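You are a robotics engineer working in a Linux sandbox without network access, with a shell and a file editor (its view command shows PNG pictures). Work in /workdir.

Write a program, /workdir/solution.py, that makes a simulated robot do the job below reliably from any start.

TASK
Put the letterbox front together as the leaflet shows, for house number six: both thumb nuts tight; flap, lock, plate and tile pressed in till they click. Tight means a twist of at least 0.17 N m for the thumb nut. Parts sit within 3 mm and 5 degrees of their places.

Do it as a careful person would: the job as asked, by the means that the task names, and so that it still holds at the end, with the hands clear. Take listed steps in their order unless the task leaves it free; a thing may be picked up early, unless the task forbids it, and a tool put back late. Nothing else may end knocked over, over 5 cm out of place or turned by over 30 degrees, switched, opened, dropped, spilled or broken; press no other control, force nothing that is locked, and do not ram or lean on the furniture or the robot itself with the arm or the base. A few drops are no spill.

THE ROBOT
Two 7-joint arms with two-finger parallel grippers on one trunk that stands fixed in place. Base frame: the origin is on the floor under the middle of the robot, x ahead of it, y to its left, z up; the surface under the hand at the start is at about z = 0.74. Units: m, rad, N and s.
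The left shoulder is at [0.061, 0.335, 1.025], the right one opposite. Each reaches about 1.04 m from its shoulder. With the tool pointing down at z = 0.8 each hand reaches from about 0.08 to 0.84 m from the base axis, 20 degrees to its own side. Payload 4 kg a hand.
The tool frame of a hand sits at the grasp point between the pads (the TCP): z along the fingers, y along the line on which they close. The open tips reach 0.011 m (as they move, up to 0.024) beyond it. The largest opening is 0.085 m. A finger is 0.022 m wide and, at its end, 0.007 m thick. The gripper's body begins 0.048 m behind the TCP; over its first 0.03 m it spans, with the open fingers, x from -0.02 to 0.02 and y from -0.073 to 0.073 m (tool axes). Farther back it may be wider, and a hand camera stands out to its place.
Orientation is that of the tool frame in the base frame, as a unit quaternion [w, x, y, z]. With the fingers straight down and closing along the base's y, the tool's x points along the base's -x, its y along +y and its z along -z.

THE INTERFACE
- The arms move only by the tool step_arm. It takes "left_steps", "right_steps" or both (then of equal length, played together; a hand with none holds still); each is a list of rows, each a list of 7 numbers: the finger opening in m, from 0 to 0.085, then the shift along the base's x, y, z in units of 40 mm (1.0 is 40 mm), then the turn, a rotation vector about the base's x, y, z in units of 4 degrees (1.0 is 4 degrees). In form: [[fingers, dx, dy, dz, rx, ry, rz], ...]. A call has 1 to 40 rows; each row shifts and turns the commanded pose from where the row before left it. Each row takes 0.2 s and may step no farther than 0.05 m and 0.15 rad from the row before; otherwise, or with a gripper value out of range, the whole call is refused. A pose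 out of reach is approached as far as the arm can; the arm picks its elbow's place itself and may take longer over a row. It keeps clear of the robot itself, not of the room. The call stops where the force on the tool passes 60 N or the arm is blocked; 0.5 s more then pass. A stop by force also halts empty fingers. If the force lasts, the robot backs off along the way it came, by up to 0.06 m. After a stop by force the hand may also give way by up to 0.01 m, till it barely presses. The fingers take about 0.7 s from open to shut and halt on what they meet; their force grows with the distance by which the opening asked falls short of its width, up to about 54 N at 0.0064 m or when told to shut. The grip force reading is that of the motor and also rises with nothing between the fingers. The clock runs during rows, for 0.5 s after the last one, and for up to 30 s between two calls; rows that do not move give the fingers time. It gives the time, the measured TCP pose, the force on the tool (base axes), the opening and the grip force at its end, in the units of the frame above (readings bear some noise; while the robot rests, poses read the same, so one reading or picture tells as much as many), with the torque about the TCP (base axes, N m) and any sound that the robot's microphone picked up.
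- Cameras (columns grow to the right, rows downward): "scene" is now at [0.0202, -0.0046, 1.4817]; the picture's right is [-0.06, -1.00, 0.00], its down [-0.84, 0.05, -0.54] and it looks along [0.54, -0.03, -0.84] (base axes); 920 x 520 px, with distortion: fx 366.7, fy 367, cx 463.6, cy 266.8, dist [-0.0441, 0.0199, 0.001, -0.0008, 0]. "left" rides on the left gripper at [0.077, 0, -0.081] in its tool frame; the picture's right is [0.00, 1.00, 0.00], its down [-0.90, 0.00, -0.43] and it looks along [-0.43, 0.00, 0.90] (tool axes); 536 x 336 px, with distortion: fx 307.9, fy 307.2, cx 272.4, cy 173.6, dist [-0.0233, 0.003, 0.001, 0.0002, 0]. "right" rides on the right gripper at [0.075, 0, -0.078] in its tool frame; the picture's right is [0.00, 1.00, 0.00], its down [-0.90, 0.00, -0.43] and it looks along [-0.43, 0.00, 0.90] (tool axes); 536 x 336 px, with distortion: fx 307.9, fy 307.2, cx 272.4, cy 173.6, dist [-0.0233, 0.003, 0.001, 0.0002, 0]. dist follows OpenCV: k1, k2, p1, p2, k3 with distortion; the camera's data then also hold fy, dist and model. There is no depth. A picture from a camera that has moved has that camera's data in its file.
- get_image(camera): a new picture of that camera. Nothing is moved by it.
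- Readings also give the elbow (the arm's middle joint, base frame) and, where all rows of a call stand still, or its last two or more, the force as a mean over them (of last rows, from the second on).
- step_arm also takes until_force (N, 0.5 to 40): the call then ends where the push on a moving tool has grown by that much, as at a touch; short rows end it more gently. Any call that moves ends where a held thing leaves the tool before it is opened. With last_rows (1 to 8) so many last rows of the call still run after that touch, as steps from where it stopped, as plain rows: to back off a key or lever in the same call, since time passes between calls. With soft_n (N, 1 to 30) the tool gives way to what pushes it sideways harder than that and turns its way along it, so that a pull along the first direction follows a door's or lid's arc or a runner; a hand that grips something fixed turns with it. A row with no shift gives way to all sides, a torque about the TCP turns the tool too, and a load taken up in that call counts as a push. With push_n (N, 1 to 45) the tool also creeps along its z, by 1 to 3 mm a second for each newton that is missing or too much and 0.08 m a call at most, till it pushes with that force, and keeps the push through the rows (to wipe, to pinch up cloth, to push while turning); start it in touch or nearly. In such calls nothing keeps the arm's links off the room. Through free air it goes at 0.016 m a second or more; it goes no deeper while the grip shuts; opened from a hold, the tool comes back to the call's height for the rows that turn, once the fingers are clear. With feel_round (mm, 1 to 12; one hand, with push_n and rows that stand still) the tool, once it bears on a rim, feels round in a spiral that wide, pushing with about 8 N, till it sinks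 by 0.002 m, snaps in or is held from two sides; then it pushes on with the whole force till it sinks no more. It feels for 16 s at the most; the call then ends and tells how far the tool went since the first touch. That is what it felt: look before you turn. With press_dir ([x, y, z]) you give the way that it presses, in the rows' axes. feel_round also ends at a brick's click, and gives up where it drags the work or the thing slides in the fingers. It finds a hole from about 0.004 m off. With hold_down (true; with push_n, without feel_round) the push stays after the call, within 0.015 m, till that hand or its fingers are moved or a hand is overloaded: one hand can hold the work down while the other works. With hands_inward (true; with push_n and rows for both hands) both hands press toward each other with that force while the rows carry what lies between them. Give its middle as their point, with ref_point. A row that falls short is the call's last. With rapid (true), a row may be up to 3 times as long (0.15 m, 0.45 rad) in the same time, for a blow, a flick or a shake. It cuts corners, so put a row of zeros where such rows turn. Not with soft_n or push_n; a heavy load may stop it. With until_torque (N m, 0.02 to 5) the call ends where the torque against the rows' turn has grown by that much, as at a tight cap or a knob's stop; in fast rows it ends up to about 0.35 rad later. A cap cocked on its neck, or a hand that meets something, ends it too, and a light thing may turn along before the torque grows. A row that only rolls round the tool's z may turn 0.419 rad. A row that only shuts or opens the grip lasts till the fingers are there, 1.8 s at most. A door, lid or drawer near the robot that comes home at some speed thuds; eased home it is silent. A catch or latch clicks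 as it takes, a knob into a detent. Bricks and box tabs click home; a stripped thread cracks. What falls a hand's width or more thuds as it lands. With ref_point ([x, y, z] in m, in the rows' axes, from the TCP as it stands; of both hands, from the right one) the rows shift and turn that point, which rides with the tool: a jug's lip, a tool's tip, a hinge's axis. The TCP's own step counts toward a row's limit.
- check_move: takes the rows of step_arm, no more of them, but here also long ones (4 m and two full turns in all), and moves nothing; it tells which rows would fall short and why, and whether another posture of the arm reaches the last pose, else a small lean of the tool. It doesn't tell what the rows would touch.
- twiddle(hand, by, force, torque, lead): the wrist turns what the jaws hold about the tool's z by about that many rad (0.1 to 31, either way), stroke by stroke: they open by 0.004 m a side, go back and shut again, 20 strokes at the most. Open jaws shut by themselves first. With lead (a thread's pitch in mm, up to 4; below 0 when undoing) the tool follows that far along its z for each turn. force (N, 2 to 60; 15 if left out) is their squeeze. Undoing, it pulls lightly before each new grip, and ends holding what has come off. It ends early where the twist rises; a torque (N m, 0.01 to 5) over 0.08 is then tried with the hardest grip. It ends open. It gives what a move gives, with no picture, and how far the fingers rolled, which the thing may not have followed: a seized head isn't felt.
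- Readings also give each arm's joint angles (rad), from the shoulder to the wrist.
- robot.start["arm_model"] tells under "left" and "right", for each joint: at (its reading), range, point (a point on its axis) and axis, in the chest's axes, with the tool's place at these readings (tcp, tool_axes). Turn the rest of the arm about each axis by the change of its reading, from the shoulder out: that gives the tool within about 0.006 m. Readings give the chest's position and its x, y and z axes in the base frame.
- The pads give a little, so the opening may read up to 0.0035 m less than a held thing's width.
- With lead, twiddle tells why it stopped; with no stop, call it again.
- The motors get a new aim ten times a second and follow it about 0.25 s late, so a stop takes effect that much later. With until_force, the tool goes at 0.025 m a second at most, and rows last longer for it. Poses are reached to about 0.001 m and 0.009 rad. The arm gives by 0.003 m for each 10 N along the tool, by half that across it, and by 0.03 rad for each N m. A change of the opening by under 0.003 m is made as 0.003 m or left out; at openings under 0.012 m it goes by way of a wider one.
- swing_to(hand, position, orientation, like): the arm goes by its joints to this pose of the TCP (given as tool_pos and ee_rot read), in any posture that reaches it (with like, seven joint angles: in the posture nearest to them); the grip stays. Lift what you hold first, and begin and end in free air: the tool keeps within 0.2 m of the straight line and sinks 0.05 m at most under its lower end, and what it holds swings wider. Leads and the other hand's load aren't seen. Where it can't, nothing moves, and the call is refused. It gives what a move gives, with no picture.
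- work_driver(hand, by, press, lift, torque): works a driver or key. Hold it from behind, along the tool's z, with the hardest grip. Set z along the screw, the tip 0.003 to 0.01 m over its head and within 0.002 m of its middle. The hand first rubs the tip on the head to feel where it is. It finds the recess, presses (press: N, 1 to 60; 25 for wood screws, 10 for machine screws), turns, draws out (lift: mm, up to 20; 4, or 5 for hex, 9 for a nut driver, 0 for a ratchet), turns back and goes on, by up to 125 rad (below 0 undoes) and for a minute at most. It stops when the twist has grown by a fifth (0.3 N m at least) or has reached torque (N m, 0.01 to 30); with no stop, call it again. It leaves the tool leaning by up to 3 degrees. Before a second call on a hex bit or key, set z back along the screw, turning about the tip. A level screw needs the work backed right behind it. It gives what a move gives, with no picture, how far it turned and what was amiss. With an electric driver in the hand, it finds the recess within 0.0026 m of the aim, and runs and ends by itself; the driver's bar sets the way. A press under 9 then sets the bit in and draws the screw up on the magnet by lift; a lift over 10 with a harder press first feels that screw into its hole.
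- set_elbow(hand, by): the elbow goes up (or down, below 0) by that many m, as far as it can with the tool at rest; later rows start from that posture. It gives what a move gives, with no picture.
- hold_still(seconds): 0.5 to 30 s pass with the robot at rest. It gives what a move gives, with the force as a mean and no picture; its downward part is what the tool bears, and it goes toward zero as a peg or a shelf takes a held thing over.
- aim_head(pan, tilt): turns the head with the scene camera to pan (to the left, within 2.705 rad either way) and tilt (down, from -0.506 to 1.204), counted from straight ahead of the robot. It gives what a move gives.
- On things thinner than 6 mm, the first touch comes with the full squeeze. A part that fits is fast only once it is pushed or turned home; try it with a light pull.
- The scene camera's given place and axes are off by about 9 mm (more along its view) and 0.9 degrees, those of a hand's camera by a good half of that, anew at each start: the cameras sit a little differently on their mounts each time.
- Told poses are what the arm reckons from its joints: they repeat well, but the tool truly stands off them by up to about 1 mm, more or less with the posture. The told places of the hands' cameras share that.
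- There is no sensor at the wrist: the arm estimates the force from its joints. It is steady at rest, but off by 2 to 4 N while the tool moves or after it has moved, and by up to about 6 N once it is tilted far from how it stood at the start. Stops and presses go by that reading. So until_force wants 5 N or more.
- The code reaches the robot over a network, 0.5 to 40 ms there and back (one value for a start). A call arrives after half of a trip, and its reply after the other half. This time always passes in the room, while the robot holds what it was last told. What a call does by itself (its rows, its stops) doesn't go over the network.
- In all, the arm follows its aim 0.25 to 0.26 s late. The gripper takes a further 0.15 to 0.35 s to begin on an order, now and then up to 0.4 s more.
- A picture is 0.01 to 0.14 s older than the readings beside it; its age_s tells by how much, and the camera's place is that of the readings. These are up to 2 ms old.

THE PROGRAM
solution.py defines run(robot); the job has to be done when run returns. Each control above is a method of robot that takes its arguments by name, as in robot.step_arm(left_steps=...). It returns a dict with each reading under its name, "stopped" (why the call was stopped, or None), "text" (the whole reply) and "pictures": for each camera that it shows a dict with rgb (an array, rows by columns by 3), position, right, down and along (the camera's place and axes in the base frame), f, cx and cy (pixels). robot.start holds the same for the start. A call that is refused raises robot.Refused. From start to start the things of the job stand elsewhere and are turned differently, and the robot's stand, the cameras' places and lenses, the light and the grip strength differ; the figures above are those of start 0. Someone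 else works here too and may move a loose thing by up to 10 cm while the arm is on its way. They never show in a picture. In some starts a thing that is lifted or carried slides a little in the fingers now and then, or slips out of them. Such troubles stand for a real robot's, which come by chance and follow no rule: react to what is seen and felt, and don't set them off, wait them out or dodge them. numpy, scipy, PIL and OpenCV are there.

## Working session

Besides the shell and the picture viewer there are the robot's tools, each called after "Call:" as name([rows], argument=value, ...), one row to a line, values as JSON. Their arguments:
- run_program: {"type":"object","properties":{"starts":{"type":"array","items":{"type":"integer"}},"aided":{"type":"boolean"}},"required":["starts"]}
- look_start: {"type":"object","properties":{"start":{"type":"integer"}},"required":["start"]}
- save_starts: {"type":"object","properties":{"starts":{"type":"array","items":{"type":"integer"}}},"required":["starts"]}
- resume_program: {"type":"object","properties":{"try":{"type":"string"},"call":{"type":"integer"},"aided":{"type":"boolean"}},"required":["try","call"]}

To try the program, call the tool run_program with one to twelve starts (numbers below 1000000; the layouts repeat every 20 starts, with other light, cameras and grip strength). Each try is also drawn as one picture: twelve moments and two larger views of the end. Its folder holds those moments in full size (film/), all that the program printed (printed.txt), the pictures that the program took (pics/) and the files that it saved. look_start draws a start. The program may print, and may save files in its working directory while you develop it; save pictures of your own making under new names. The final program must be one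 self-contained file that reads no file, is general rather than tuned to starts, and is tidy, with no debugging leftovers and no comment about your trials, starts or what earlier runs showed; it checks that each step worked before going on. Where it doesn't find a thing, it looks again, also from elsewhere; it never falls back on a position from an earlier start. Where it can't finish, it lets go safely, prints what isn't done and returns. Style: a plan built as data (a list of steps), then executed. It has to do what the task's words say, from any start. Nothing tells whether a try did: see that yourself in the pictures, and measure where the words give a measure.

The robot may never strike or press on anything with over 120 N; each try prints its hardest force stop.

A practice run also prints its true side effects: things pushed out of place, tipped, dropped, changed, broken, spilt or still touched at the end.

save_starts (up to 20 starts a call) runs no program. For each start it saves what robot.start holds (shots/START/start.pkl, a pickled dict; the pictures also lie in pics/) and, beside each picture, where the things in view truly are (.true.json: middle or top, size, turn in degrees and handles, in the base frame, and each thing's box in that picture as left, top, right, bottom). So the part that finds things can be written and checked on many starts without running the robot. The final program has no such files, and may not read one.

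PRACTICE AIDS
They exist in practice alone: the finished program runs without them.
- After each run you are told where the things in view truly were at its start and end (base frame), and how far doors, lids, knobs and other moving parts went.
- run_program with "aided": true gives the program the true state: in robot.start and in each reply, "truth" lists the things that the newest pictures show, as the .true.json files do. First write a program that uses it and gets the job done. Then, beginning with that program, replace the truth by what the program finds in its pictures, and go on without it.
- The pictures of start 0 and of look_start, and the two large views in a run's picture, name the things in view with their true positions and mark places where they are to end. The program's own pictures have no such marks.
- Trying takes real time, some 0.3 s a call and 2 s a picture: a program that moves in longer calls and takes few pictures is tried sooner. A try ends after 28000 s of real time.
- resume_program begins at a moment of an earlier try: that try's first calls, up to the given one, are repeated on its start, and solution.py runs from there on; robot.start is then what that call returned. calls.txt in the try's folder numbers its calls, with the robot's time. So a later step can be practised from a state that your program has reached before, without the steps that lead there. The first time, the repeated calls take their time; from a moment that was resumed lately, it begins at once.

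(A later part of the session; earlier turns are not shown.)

```bash
cd /workdir && for s in 1000 1002 1003 1004 1005 1006 1008 1009; do echo "== $s"; grep -nE "aim_head|twiddle" runs/035_start$s/calls.txt | awk '{printf "%s@%ss:%s  ", $1,$2,substr($4,1,4)}' | sed 's/[0-9]*:\([0-9]*\)@/\1@/g'; echo; ls runs/035_start$s/pics | grep scene | grep png | tr '\n' ' '; echo; done; ls runs/035_start1002/pics | head -20; sed -n 1184,1260p solution.py; sed -n 1487,1556p solution.py; sed -n 1667,1726p solution.py
```

```text
== 1000
5@24.7s:aim_  30@86.1s:aim_  69@158.6s:aim_  99@212.8s:aim_  133@266.7s:aim_  158@373.7s:twid  161@448.1s:twid  164@501.6s:twid  172@516.3s:aim_  197@608.8s:twid  201@687.8s:twid  204@717.0s:twid  215@734.8s:aim_  260@796.3s:aim_  298@857.5s:aim_  
000_scene.png 008_scene.png 040_scene.png 087_scene.png 121_scene.png 159_scene.png 203_scene.png 250_scene.png 296_scene.png 335_scene.png 
== 1002
5@24.7s:aim_  30@92.2s:aim_  51@131.4s:aim_  58@146.4s:aim_  100@212.6s:aim_  121@245.5s:aim_  128@259.7s:aim_  151@319.8s:aim_  158@333.7s:aim_  216@487.3s:aim_  248@534.5s:aim_  270@632.3s:twid  274@710.2s:twid  277@738.6s:twid  285@753.5s:aim_  312@853.0s:twid  316@930.6s:twid  319@958.9s:twid  330@977.1s:aim_  380@1046.5s:aim_  418@1111.5s:aim_  
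000_scene.png 008_scene.png 041_scene.png 067_scene.png 075_scene.png 123_scene.png 146_scene.png 154_scene.png 180_scene.png 187_scene.png 250_scene.png 283_scene.png 324_scene.png 371_scene.png 422_scene.png 461_scene.png 
== 1003
5@24.5s:aim_  30@86.9s:aim_  67@144.3s:aim_  97@190.5s:aim_  115@211.3s:aim_  122@226.8s:aim_  169@319.8s:aim_  192@422.5s:twid  195@484.7s:twid  198@539.8s:twid  208@562.6s:aim_  229@653.1s:twid  233@730.3s:twid  236@758.4s:twid  247@775.6s:aim_  325@894.9s:aim_  364@952.5s:aim_  
000_scene.png 008_scene.png 040_scene.png 084_scene.png 118_scene.png 137_scene.png 145_scene.png 197_scene.png 240_scene.png 282_scene.png 362_scene.png 402_scene.png 
== 1004
5@25.5s:aim_  30@89.0s:aim_  67@145.6s:aim_  99@198.9s:aim_  130@243.4s:aim_  155@339.8s:twid  158@414.9s:twid  161@456.2s:twid  169@471.6s:aim_  191@557.9s:twid  195@635.8s:twid  198@676.1s:twid  209@693.3s:aim_  223@723.6s:aim_  230@738.4s:aim_  299@844.9s:aim_  334@891.4s:aim_  
000_scene.png 008_scene.png 040_scene.png 084_scene.png 120_scene.png 154_scene.png 198_scene.png 241_scene.png 255_scene.png 262_scene.png 333_scene.png 369_scene.png 
== 1005
5@25.6s:aim_  30@91.3s:aim_  66@149.0s:aim_  109@220.9s:aim_  140@266.3s:aim_  163@356.4s:twid  166@417.9s:twid  169@485.5s:twid  177@500.8s:aim_  199@587.0s:twid  203@665.6s:twid  206@704.2s:twid  217@721.8s:aim_  238@757.9s:aim_  245@772.9s:aim_  319@886.5s:aim_  354@936.0s:aim_  
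000_scene.png 008_scene.png 041_scene.png 084_scene.png 133_scene.png 167_scene.png 208_scene.png 251_scene.png 272_scene.png 279_scene.png 355_scene.png 391_scene.png 
== 1006
5@24.6s:aim_  30@84.2s:aim_  49@119.0s:aim_  56@133.8s:aim_  100@206.3s:aim_  155@345.2s:aim_  162@360.3s:aim_  216@500.8s:aim_  263@574.2s:aim_  287@665.0s:twid  290@726.4s:twid  293@781.6s:twid  301@795.4s:aim_  324@897.8s:twid  327@971.9s:twid  330@1040.1s:twid  333@1053.4s:twid  344@1069.9s:aim_  423@1191.5s:aim_  459@1248.9s:aim_  
000_scene.png 008_scene.png 040_scene.png 063_scene.png 072_scene.png 123_scene.png 186_scene.png 193_scene.png 252_scene.png 301_scene.png 342_scene.png 388_scene.png 469_scene.png 505_scene.png 
== 1008
5@19.3s:aim_  30@82.4s:aim_  32@93.9s:aim_  39@107.4s:aim_  83@176.8s:aim_  115@218.2s:aim_  147@265.4s:aim_  149@266.4s:aim_  156@280.8s:aim_  186@341.9s:aim_  193@355.4s:aim_  229@475.3s:twid  232@536.7s:twid  235@604.0s:twid  243@618.1s:aim_  245@619.2s:aim_  252@633.7s:aim_  286@684.6s:aim_  293@699.0s:aim_  321@739.2s:aim_  328@753.4s:aim_  388@896.0s:twid  392@973.5s:twid  395@1015.1s:twid  406@1031.8s:aim_  465@1114.5s:aim_  504@1167.0s:aim_  513@1180.0s:aim_  520@1194.0s:aim_  
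000_scene.png 008_scene.png 040_scene.png 043_scene.png 052_scene.png 103_scene.png 138_scene.png 173_scene.png 175_scene.png 183_scene.png 216_scene.png 223_scene.png 278_scene.png 280_scene.png 287_scene.png 322_scene.png 329_scene.png 358_scene.png 365_scene.png 447_scene.png 507_scene.png 546_scene.png 555_scene.png 562_scene.png 
== 1009
5@25.6s:aim_  30@92.8s:aim_  68@153.3s:aim_  99@213.6s:aim_  131@263.5s:aim_  153@350.4s:twid  157@427.2s:twid  160@467.1s:twid  168@481.0s:aim_  191@583.0s:twid  194@644.0s:twid  197@699.0s:twid  208@716.8s:aim_  289@828.9s:aim_  311@863.6s:aim_  318@877.4s:aim_  360@957.4s:aim_  380@990.0s:aim_  387@1003.5s:aim_  
000_scene.png 008_scene.png 041_scene.png 086_scene.png 121_scene.png 156_scene.png 197_scene.png 241_scene.png 324_scene.png 346_scene.png 353_scene.png 396_scene.png 416_scene.png 423_scene.png 
000_left.json
000_left.png
000_right.json
000_right.png
000_scene.json
000_scene.png
008_scene.json
008_scene.png
011_right.json
011_right.png
013_right.json
013_right.png
016_right.json
016_right.png
018_right.json
018_right.png
024_left.json
024_left.png
026_left.json
026_left.png
    def work_with(self, arm):
        if arm is not self.arm:
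            self.park()
            self.arm = arm

    def clear_view(self):
        """Lifts both hands from where they start and swings them aside."""
        for arm in self.arms:
            arm.move(raised(arm.tool, max(0, 1100 - arm.tool[2, 3])))
        for arm in self.arms:
            arm.swing_home()

    # ---- looking

    def vantage(self, at, height, yaws):
        """Takes a hand to where its camera looks down on a pose, and gives the picture."""
        goals = [flat(*at[:3, 3], yaw_of(at) + yaw) @ flat(-35, 0, height) @ DOWN for yaw in yaws]
        self.travel(*self.nearest(lambda arm: [[arm.eased(goal, at[:3, 3])] for goal in goals], 85.0))
        return self.arm.look()

    def look_over(self):
        """Parks the hands and gives the head camera's picture of the table."""
        self.park()
        self.link.call("aim_head", pan=0.0, tilt=0.95)
        return View(self.link.picture("scene"))

    def sweep(self, kind):
        """Yields the places at which a hand camera, from high above the table, seems to see a thing."""
        for x, y in ((420, -170), (650, -170), (650, 280), (420, 280)):
            with suppress(Failed):
                overview = Overview(self.vantage(flat(x, y, TABLE), 290, ANY_WAY))
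                for thing in self.others(Thing(kind, flat())):
                    overview.blot(thing.shape, thing.at)
                at, merit = overview.spot(kind)
                if merit > 0.35:
                    yield at

    def find_frame(self):
        """Finds the frame from afar, and measures its place from close by."""
        overview = Overview(self.look_over())
        seen, merit = overview.spot("frame")
        guesses = [] if self.frame is None else [self.frame]
        if merit > 0.35:
            guesses.insert(0, self.bias @ seen)
            overview.blot(SHAPES["frame"], seen)
        if self.frame is None:
            self.clutter = overview.clutter()
        self.measure_frame(itertools.chain(guesses, self.sweep("frame")))

    def survey(self, kinds):
        """Finds the frame and the loose parts of these kinds with the head camera; gives those that have moved."""
        self.find_frame()
        overview = self.overview = Overview(self.look_over())
        seen, _ = overview.spot("frame")
        if apart(self.frame, seen)[0] < 45:
            self.bias = pose(self.frame[:3, 3] - seen[:3, 3])
        self.before = self.before or overview.view
        overview.compare(self.before)
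        overview.blot(SHAPES["frame"], inv(self.bias) @ self.frame)
        found, order = [], list(PATCHES).index
        known = [(old.kind, inv(self.bias) @ old.at) for old in self.loose if old.kind in kinds]
        anywhere = [(kind, None) for kind in sorted(kinds, key=order)]
        for kind, near in sorted(known, key=lambda old: order(old[0])) + anywhere:
            if [thing.kind for thing in found].count(kind) < kinds.count(kind):
                at, merit = overview.spot(kind, near)
                if merit > 0.48:
                    found.append(Thing(kind, self.bias @ raised(at, PARTS[kind].rest), LIES[kind][0]))
                    overview.blot(found[-1].shape, raised(at, PARTS[kind].rest))

        def same(old, new):
            return old.kind == new.kind and norm(old.at[:2, 3] - new.at[:2, 3]) < 15

        moved = [new for new in found if not any(same(old, new) for old in self.loose)]
        kept = [old for old in self.loose if any(same(old, new) for new in found)
                or old.kind not in [new.kind for new in moved]]
        self.clutter, self.loose = apply(self.bias, overview.clutter()), kept + moved
        return moved
    def grasp(self, thing, grip):
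        """Shuts the fingers on a thing, after a last look from close by."""
        arm = self.arm
        arm.opening = min(85.0, grip.width + (14 if self.room(self.obstacles(thing), thing, grip) > 3 else 9))
        depth = cloud(thing.shape)[:, 2].max() - apply(grip.at, (0, 0, tip_reach(grip.width)))[2]
        hover = max(28, depth + 10) + 6 * thing.askew
        self.travel(thing.at @ flat(z=hover) @ grip.at)
        if not (thing.askew and thing.kind == "nut"):
            self.sight(arm.look(), thing, 8, 4)
        goal = thing.at @ grip.at
        self.balks += 1
        arm.go(thing.at @ flat(z=hover - 6) @ grip.at)
        if thing.askew and thing.kind in ("panel", "nut"):
            felt = arm.lower(thing.at @ flat(z=-10) @ grip.at)
            arm.move(raised(arm.tool, 1 + tip_reach(grip.width) - tip_reach(arm.opening)) if felt else raised(goal, -3))
        elif not arm.lower(goal):
            arm.settle(goal)
        elif apart(arm.tool, goal)[0] > (7 if thing.askew else 3):
            self.bumps.append(apply(arm.tool, hand_balls(arm.opening)[:4, :3]))
            raise Failed(f"the fingers met something over the {thing.kind}")
        tips = apply(arm.tool, hand_balls(arm.opening)[:4, :3])
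        arm.grip(0)
        if abs(arm.width - grip.width) > (7 if thing.askew else 2.5):
            self.bumps.append(tips)
            raise Failed(f"the fingers did not close on the {thing.kind}")
        self.balks, self.bumps = 0, []

    def take_up(self, thing):
        """Lifts the thing on which the fingers are shut."""
        arm = self.arm
        self.loose.remove(thing)
        if thing.rest:
            self.loose = [other for other in self.loose if other.kind != "rest"]
            self.loose.append(Thing("rest", raised(thing.at, -thing.rest)))
        arm.load = replace(thing, at=inv(arm.tool) @ thing.at)
        self.origin = arm.tool
        arm.lift(30)

    def release(self):
        arm = self.arm
        self.wanted.at = arm.tool @ arm.load.at
        arm.grip(arm.width + 8)
        arm.load = None
        arm.lift(45)

    def set_down(self, goal):
        """Takes what the hand holds to where the tool's pose is `goal`, lowers it till it bears, and lets go."""
        self.travel(raised(goal, 30))
        self.arm.lower(raised(goal, -4))
        self.release()

    def let_go(self):
        """Frees the hand at work after a mishap; what it still holds goes back where it was taken from."""
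        arm = self.arm
        if arm and arm.load:
            self.wanted.at = arm.tool @ arm.load.at
            arm.grip(0)
            if arm.width > 4:
                with suppress(Failed):
                    arm.lift(30)
                    self.set_down(self.origin)
            if arm.load and arm.width > 4:
                arm.lower(raised(arm.tool, min(0, self.origin[2, 3] - arm.tool[2, 3])))
            arm.load = None
        if arm and arm.opening < arm.width + 3:
            arm.grip(arm.width + 10)
        if arm and arm.tool[2, 3] < TABLE + 130:
            arm.move(raised(arm.tool, 60))

    def drag(self, thing):
    def ready(self, step):
        """Gives the way to take a step's part to its seat, moving it about till there is one; none if it is there."""
        for _ in range(6):
            if self.lies_in_seat(step):
                return None
            thing = self.wanted
            tree = self.obstacles(thing)

            def trouble(at):
                there = replace(thing, at=at)
                ways = self.carries(tree, step, there) if grips(thing) else self.relays(tree, there)
                return min((way[0] for way in ways), default=HARD)

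            turns = (0,) if thing.round else range(-150, 151, 30)
            if self.balks > 1:
                self.drag(thing)
            elif (thing.askew or trouble(thing.at) < AWKWARD
                  or not self.shift(thing, trouble, (0, 40, 80, 130, 200), turns)):
                way = not thing.askew and self.choose(self.carries(tree, step, thing), HARD)
                if way:
                    return way
                if not self.relay(thing):
                    self.drag(thing)
            self.loose = [other for other in self.loose if other is not thing]
            self.hunt(step.kind, [thing.at])
        raise Failed(f"no hand can take the {step.kind} to its place")

    def fetch(self, thing, grip):
        """Takes a part up, and measures how it sits in the hand."""
        arm = self.arm
        self.grasp(thing, grip)
        view = arm.look()
        centred, along = view.tool @ inv(grip.at), unit(view.tool[:2, 0])
        slid = along * (along @ (thing.at - centred)[:2, 3])
        start = flat(*centred[:2, 3] + slid, thing.at[2, 3], yaw_of(centred))
        if thing.shape.bodies:
            thing.at, _ = refine(view, thing.shape, start, LYING[:5] + (0.1,))
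        else:
            thing.at, _ = locate(view, thing.shape, start, LYING, 2, 1.5)
        self.seen = inv(view.tool) @ refine(view, thing.shape, thing.at, IN_HAND)[0]
        self.take_up(thing)

    def check_load(self):
        """Looks at what the hand holds, follows it if its edges show that it has slid, and gives the picture."""
        arm, load = self.arm, self.arm.load
        if abs(arm.width - PARTS[load.kind].width) > 3:
            raise Failed(f"the {load.kind} slipped out of the fingers")
        view = arm.look()
        if load.shape.edges:
            before = view.tool @ self.seen
            fits = [refine(view, load.shape, raised(before, -drop), IN_HAND) for drop in (0, 2, 4, 6, 9, 12, -3)]
            at, share = max(fits, key=lambda fit: fit[1] - 0.02 * apart(fit[0], before)[0])
            rise = at[2, 3] - before[2, 3]
            if share > 0.45 and abs(rise) > 2.2:
                load.at, self.seen = (inv(view.tool) @ raised(view.tool @ held, rise) for held in (load.at, self.seen))
        return view

    # ---- fitting

    def height(self, step):
```

```bash
cd /workdir && cat > /tmp/mish.py <<'E'
import glob,os,re,cv2,numpy as np
ev={1002:[67,146,180],1003:[137],1004:[255],1005:[272],1006:[63,186],1008:[43,175,216,280,322,358,555],1009:[346,416]}
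rows=[]
for s,l in ev.items():
    fs=sorted(glob.glob(f'runs/035_start{s}/pics/*.png'))
    idx=lambda f:int(os.path.basename(f)[:3])
    for e in l:
        hand=[f for f in fs if idx(f)<e and 'scene' not in f][-3:]
        sc=[f for f in fs if idx(f)==e][0]
        prev=[f for f in fs if idx(f)<e and 'scene' in f][-1]
        ims=[]
        for f in [prev]+hand+[sc]:
            im=cv2.imread(f)
            if 'scene' in f: im=im[40:400,170:750]
            im=cv2.resize(im,(400,250),interpolation=cv2.INTER_AREA)
            cv2.putText(im,f'{s} {os.path.basename(f)[:-4]}',(4,16),0,0.55,(0,0,255),2)
            ims.append(im)
        rows.append(np.hstack(ims))
for k in range(0,len(rows),6):
    cv2.imwrite(f'work/mishaps_{k//6}.png',np.vstack(rows[k:k+6]))
print(len(rows))
E
python3 /tmp/mish.py
```

```text
17
```

View /workdir/work/mishaps_0.png

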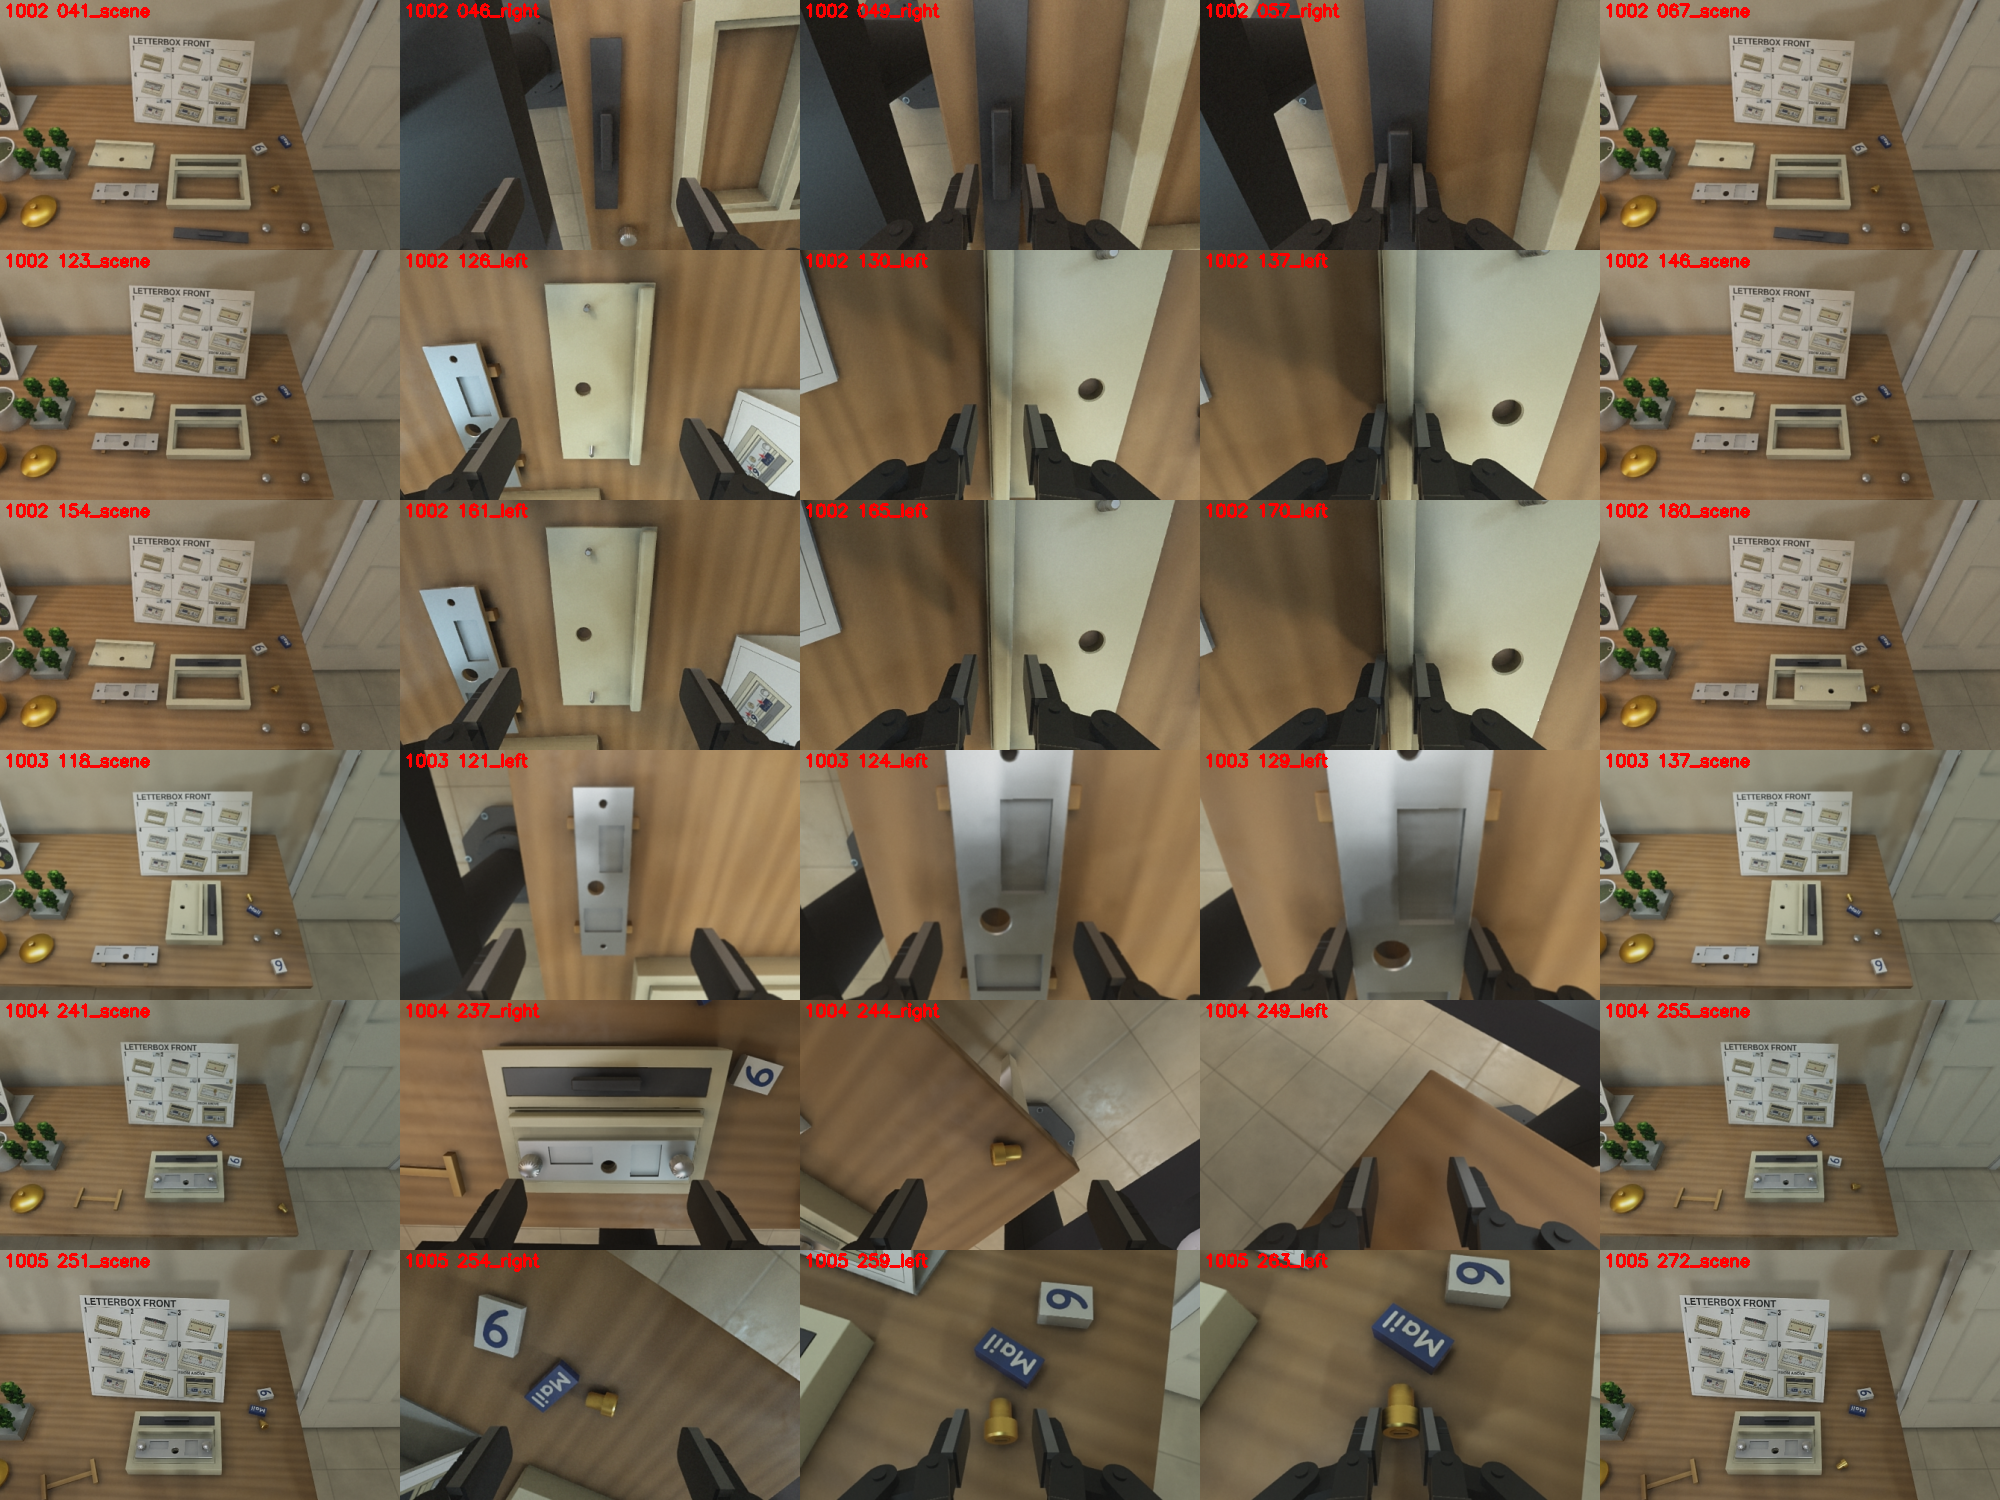

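View /workdir/work/mishaps_1.png

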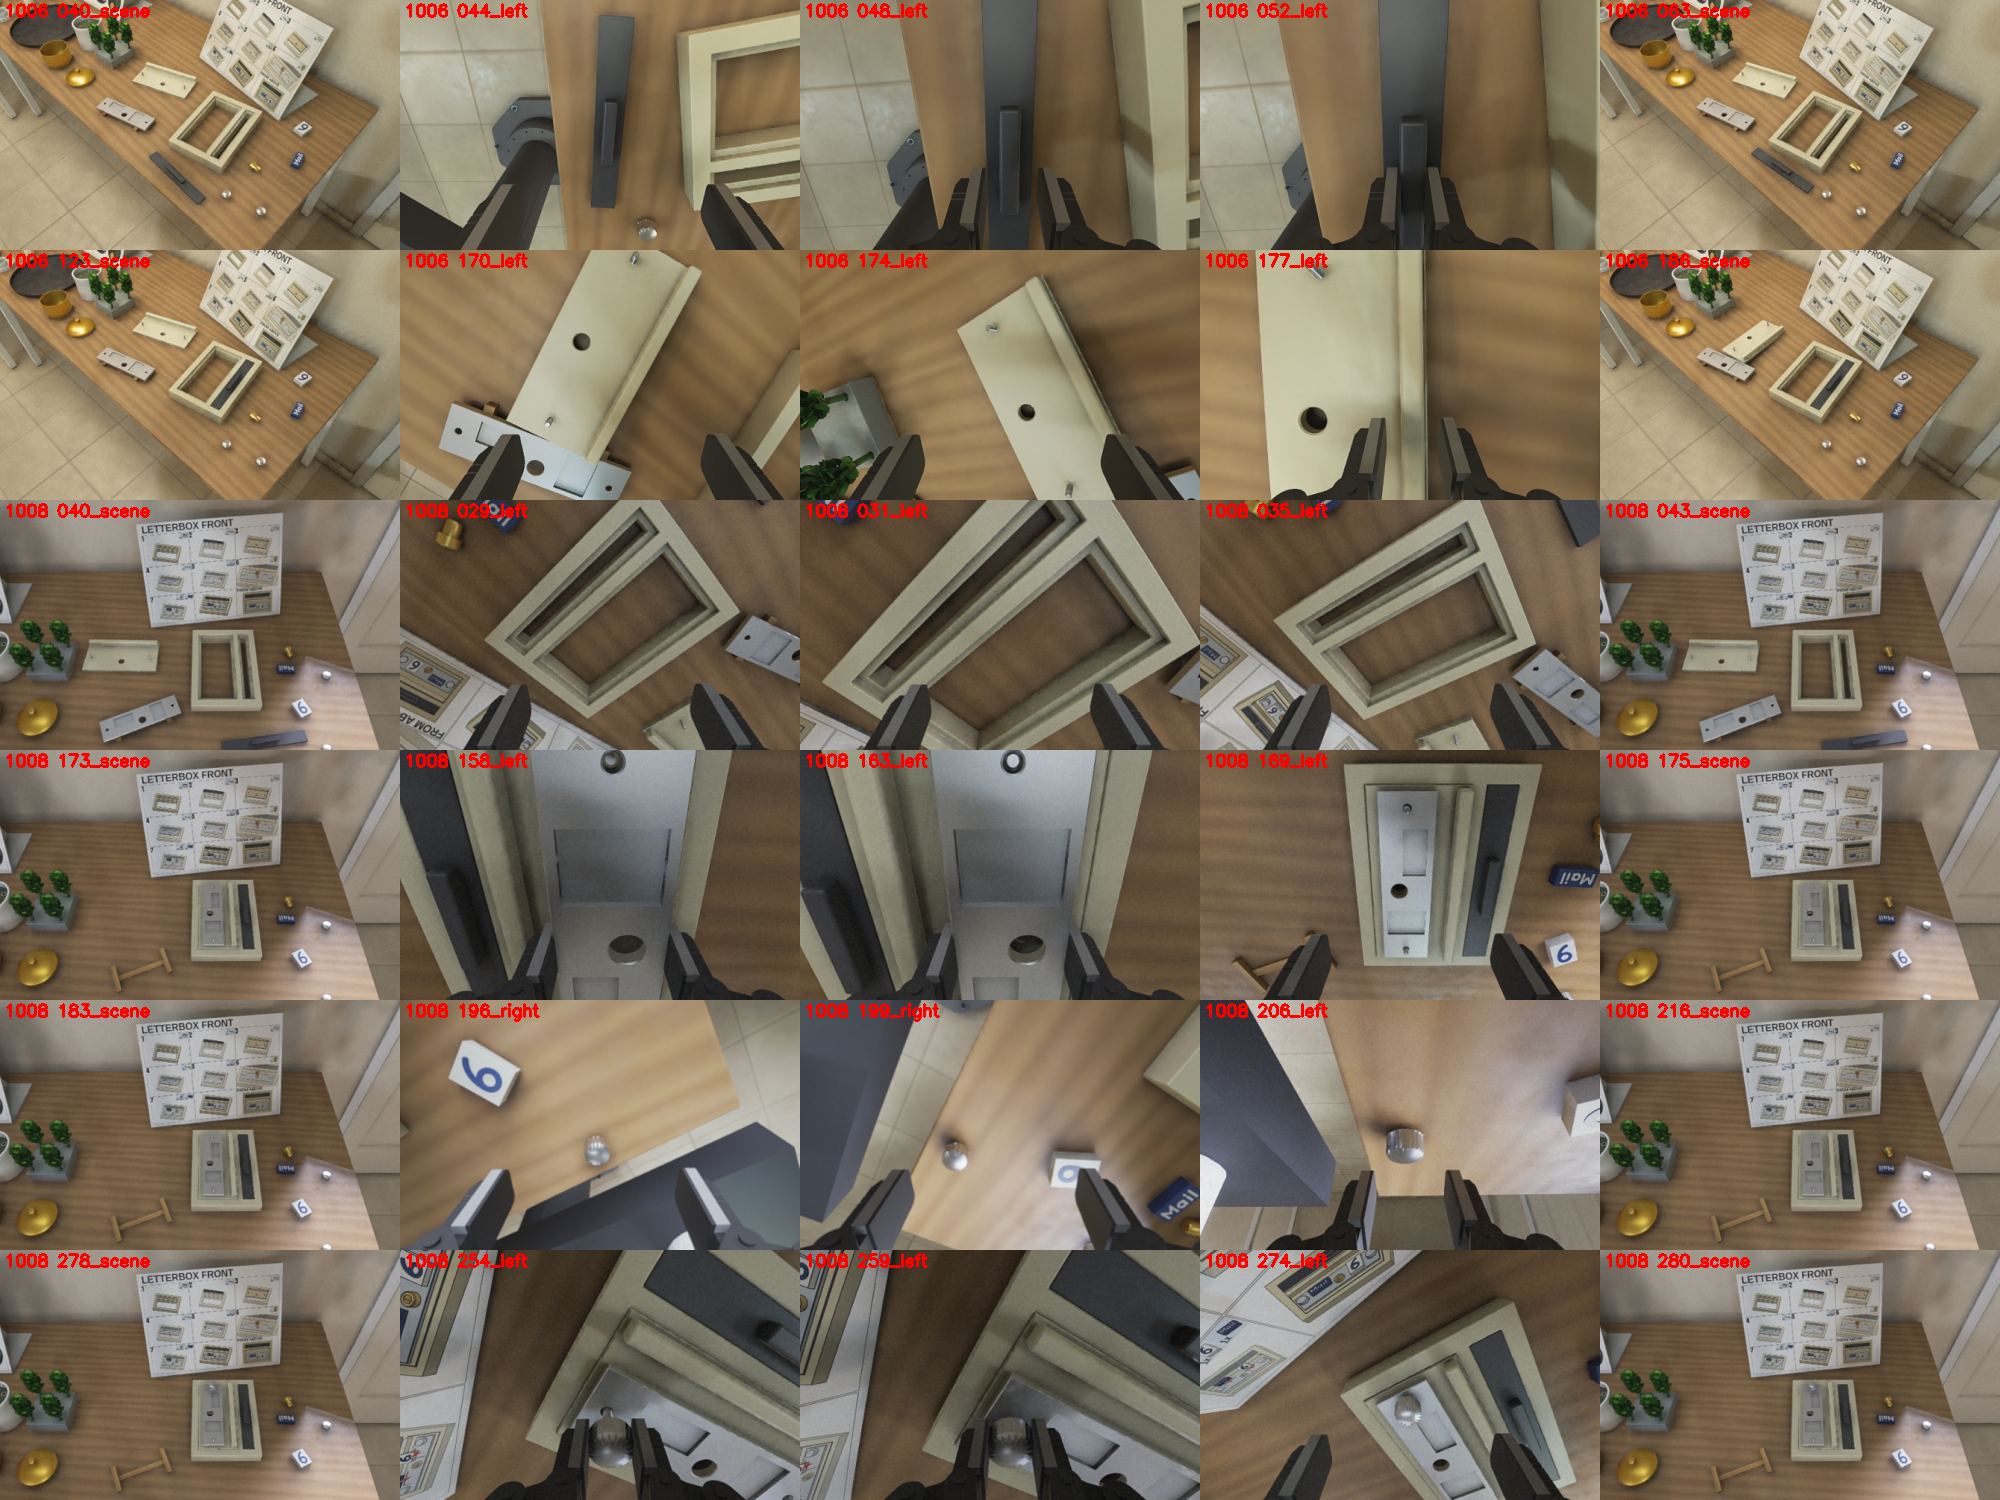

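View /workdir/work/mishaps_2.png

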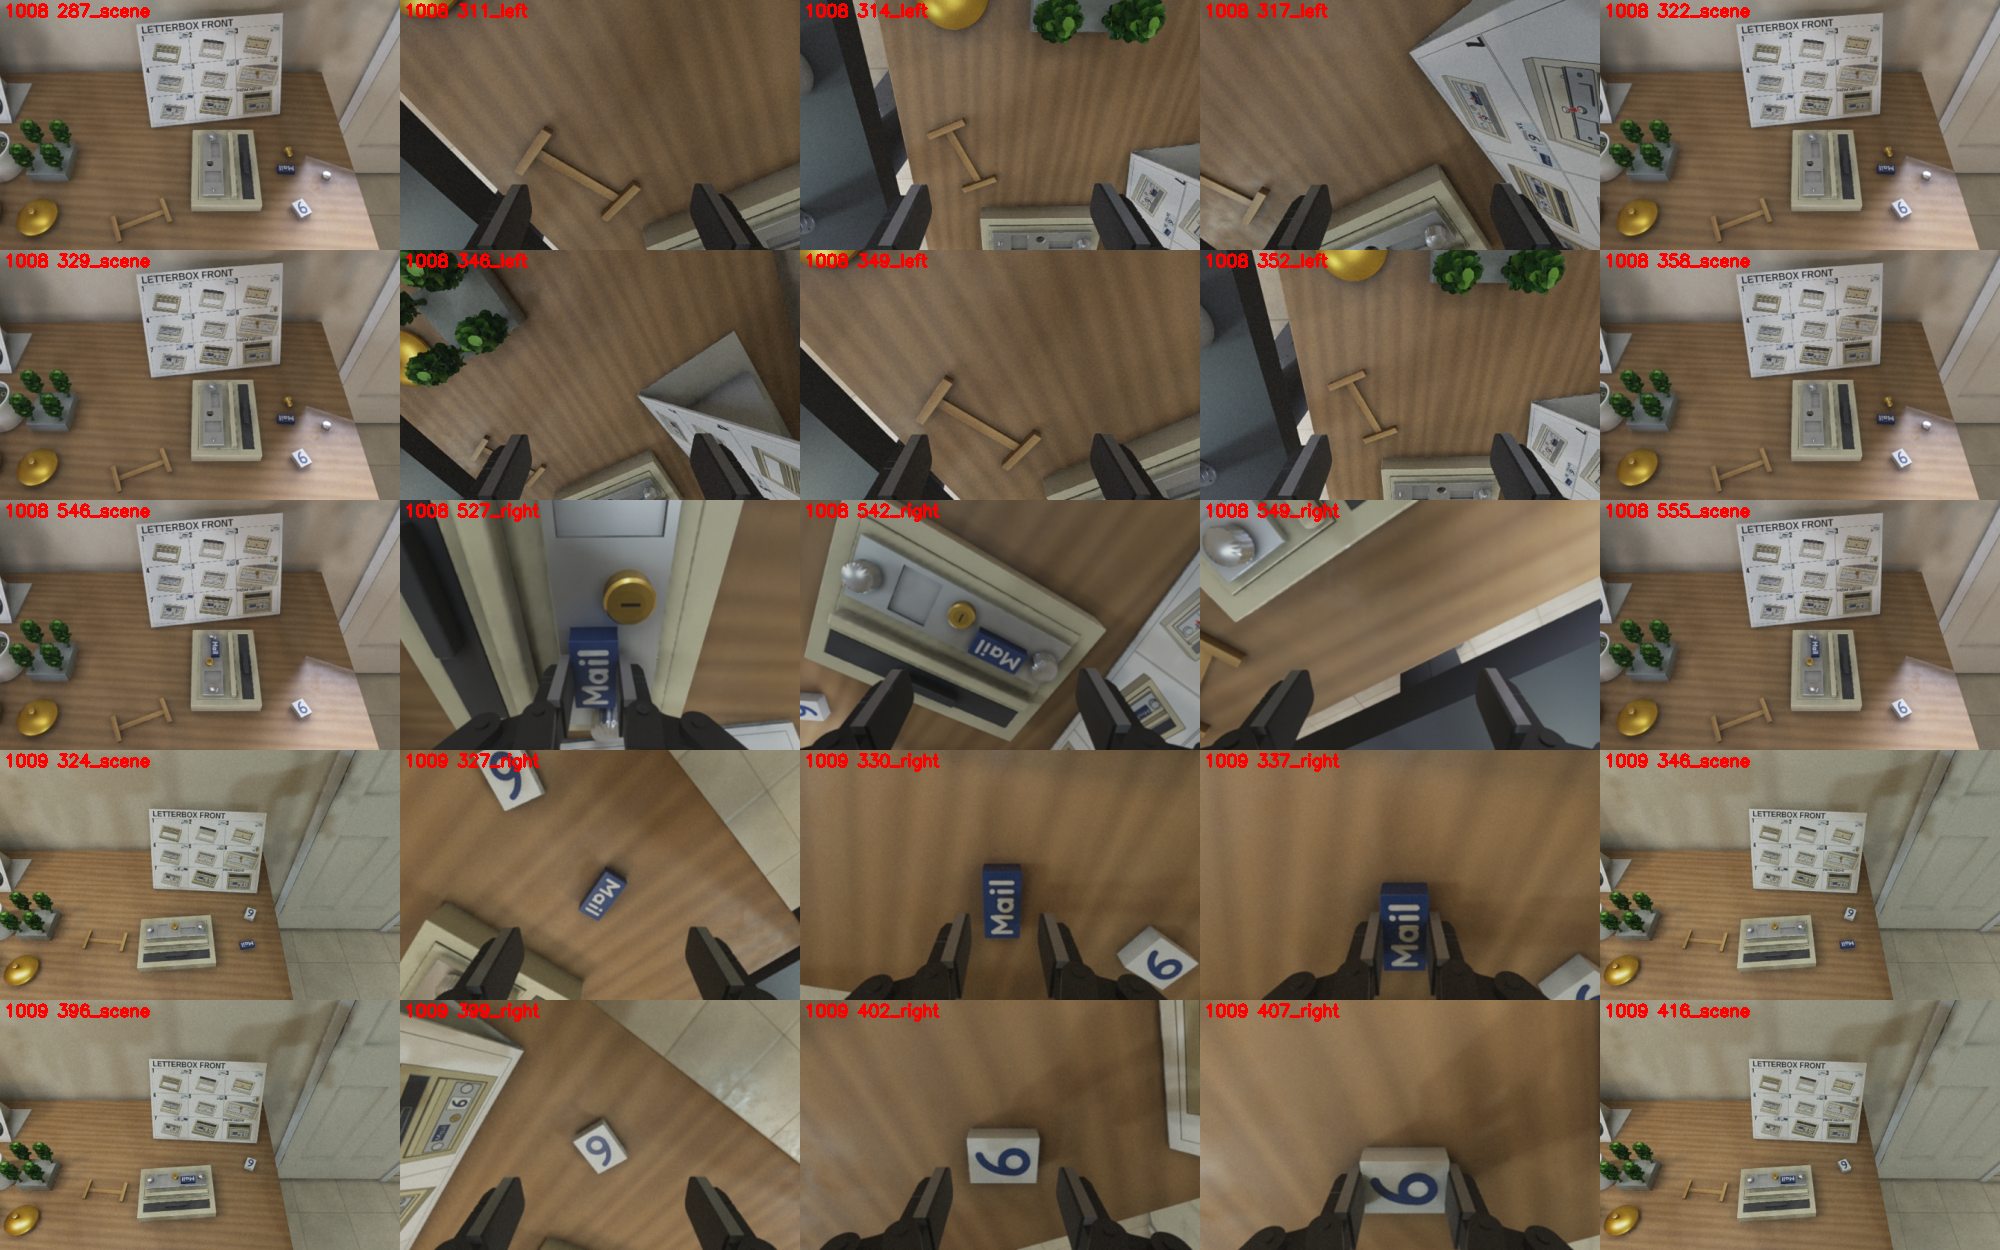

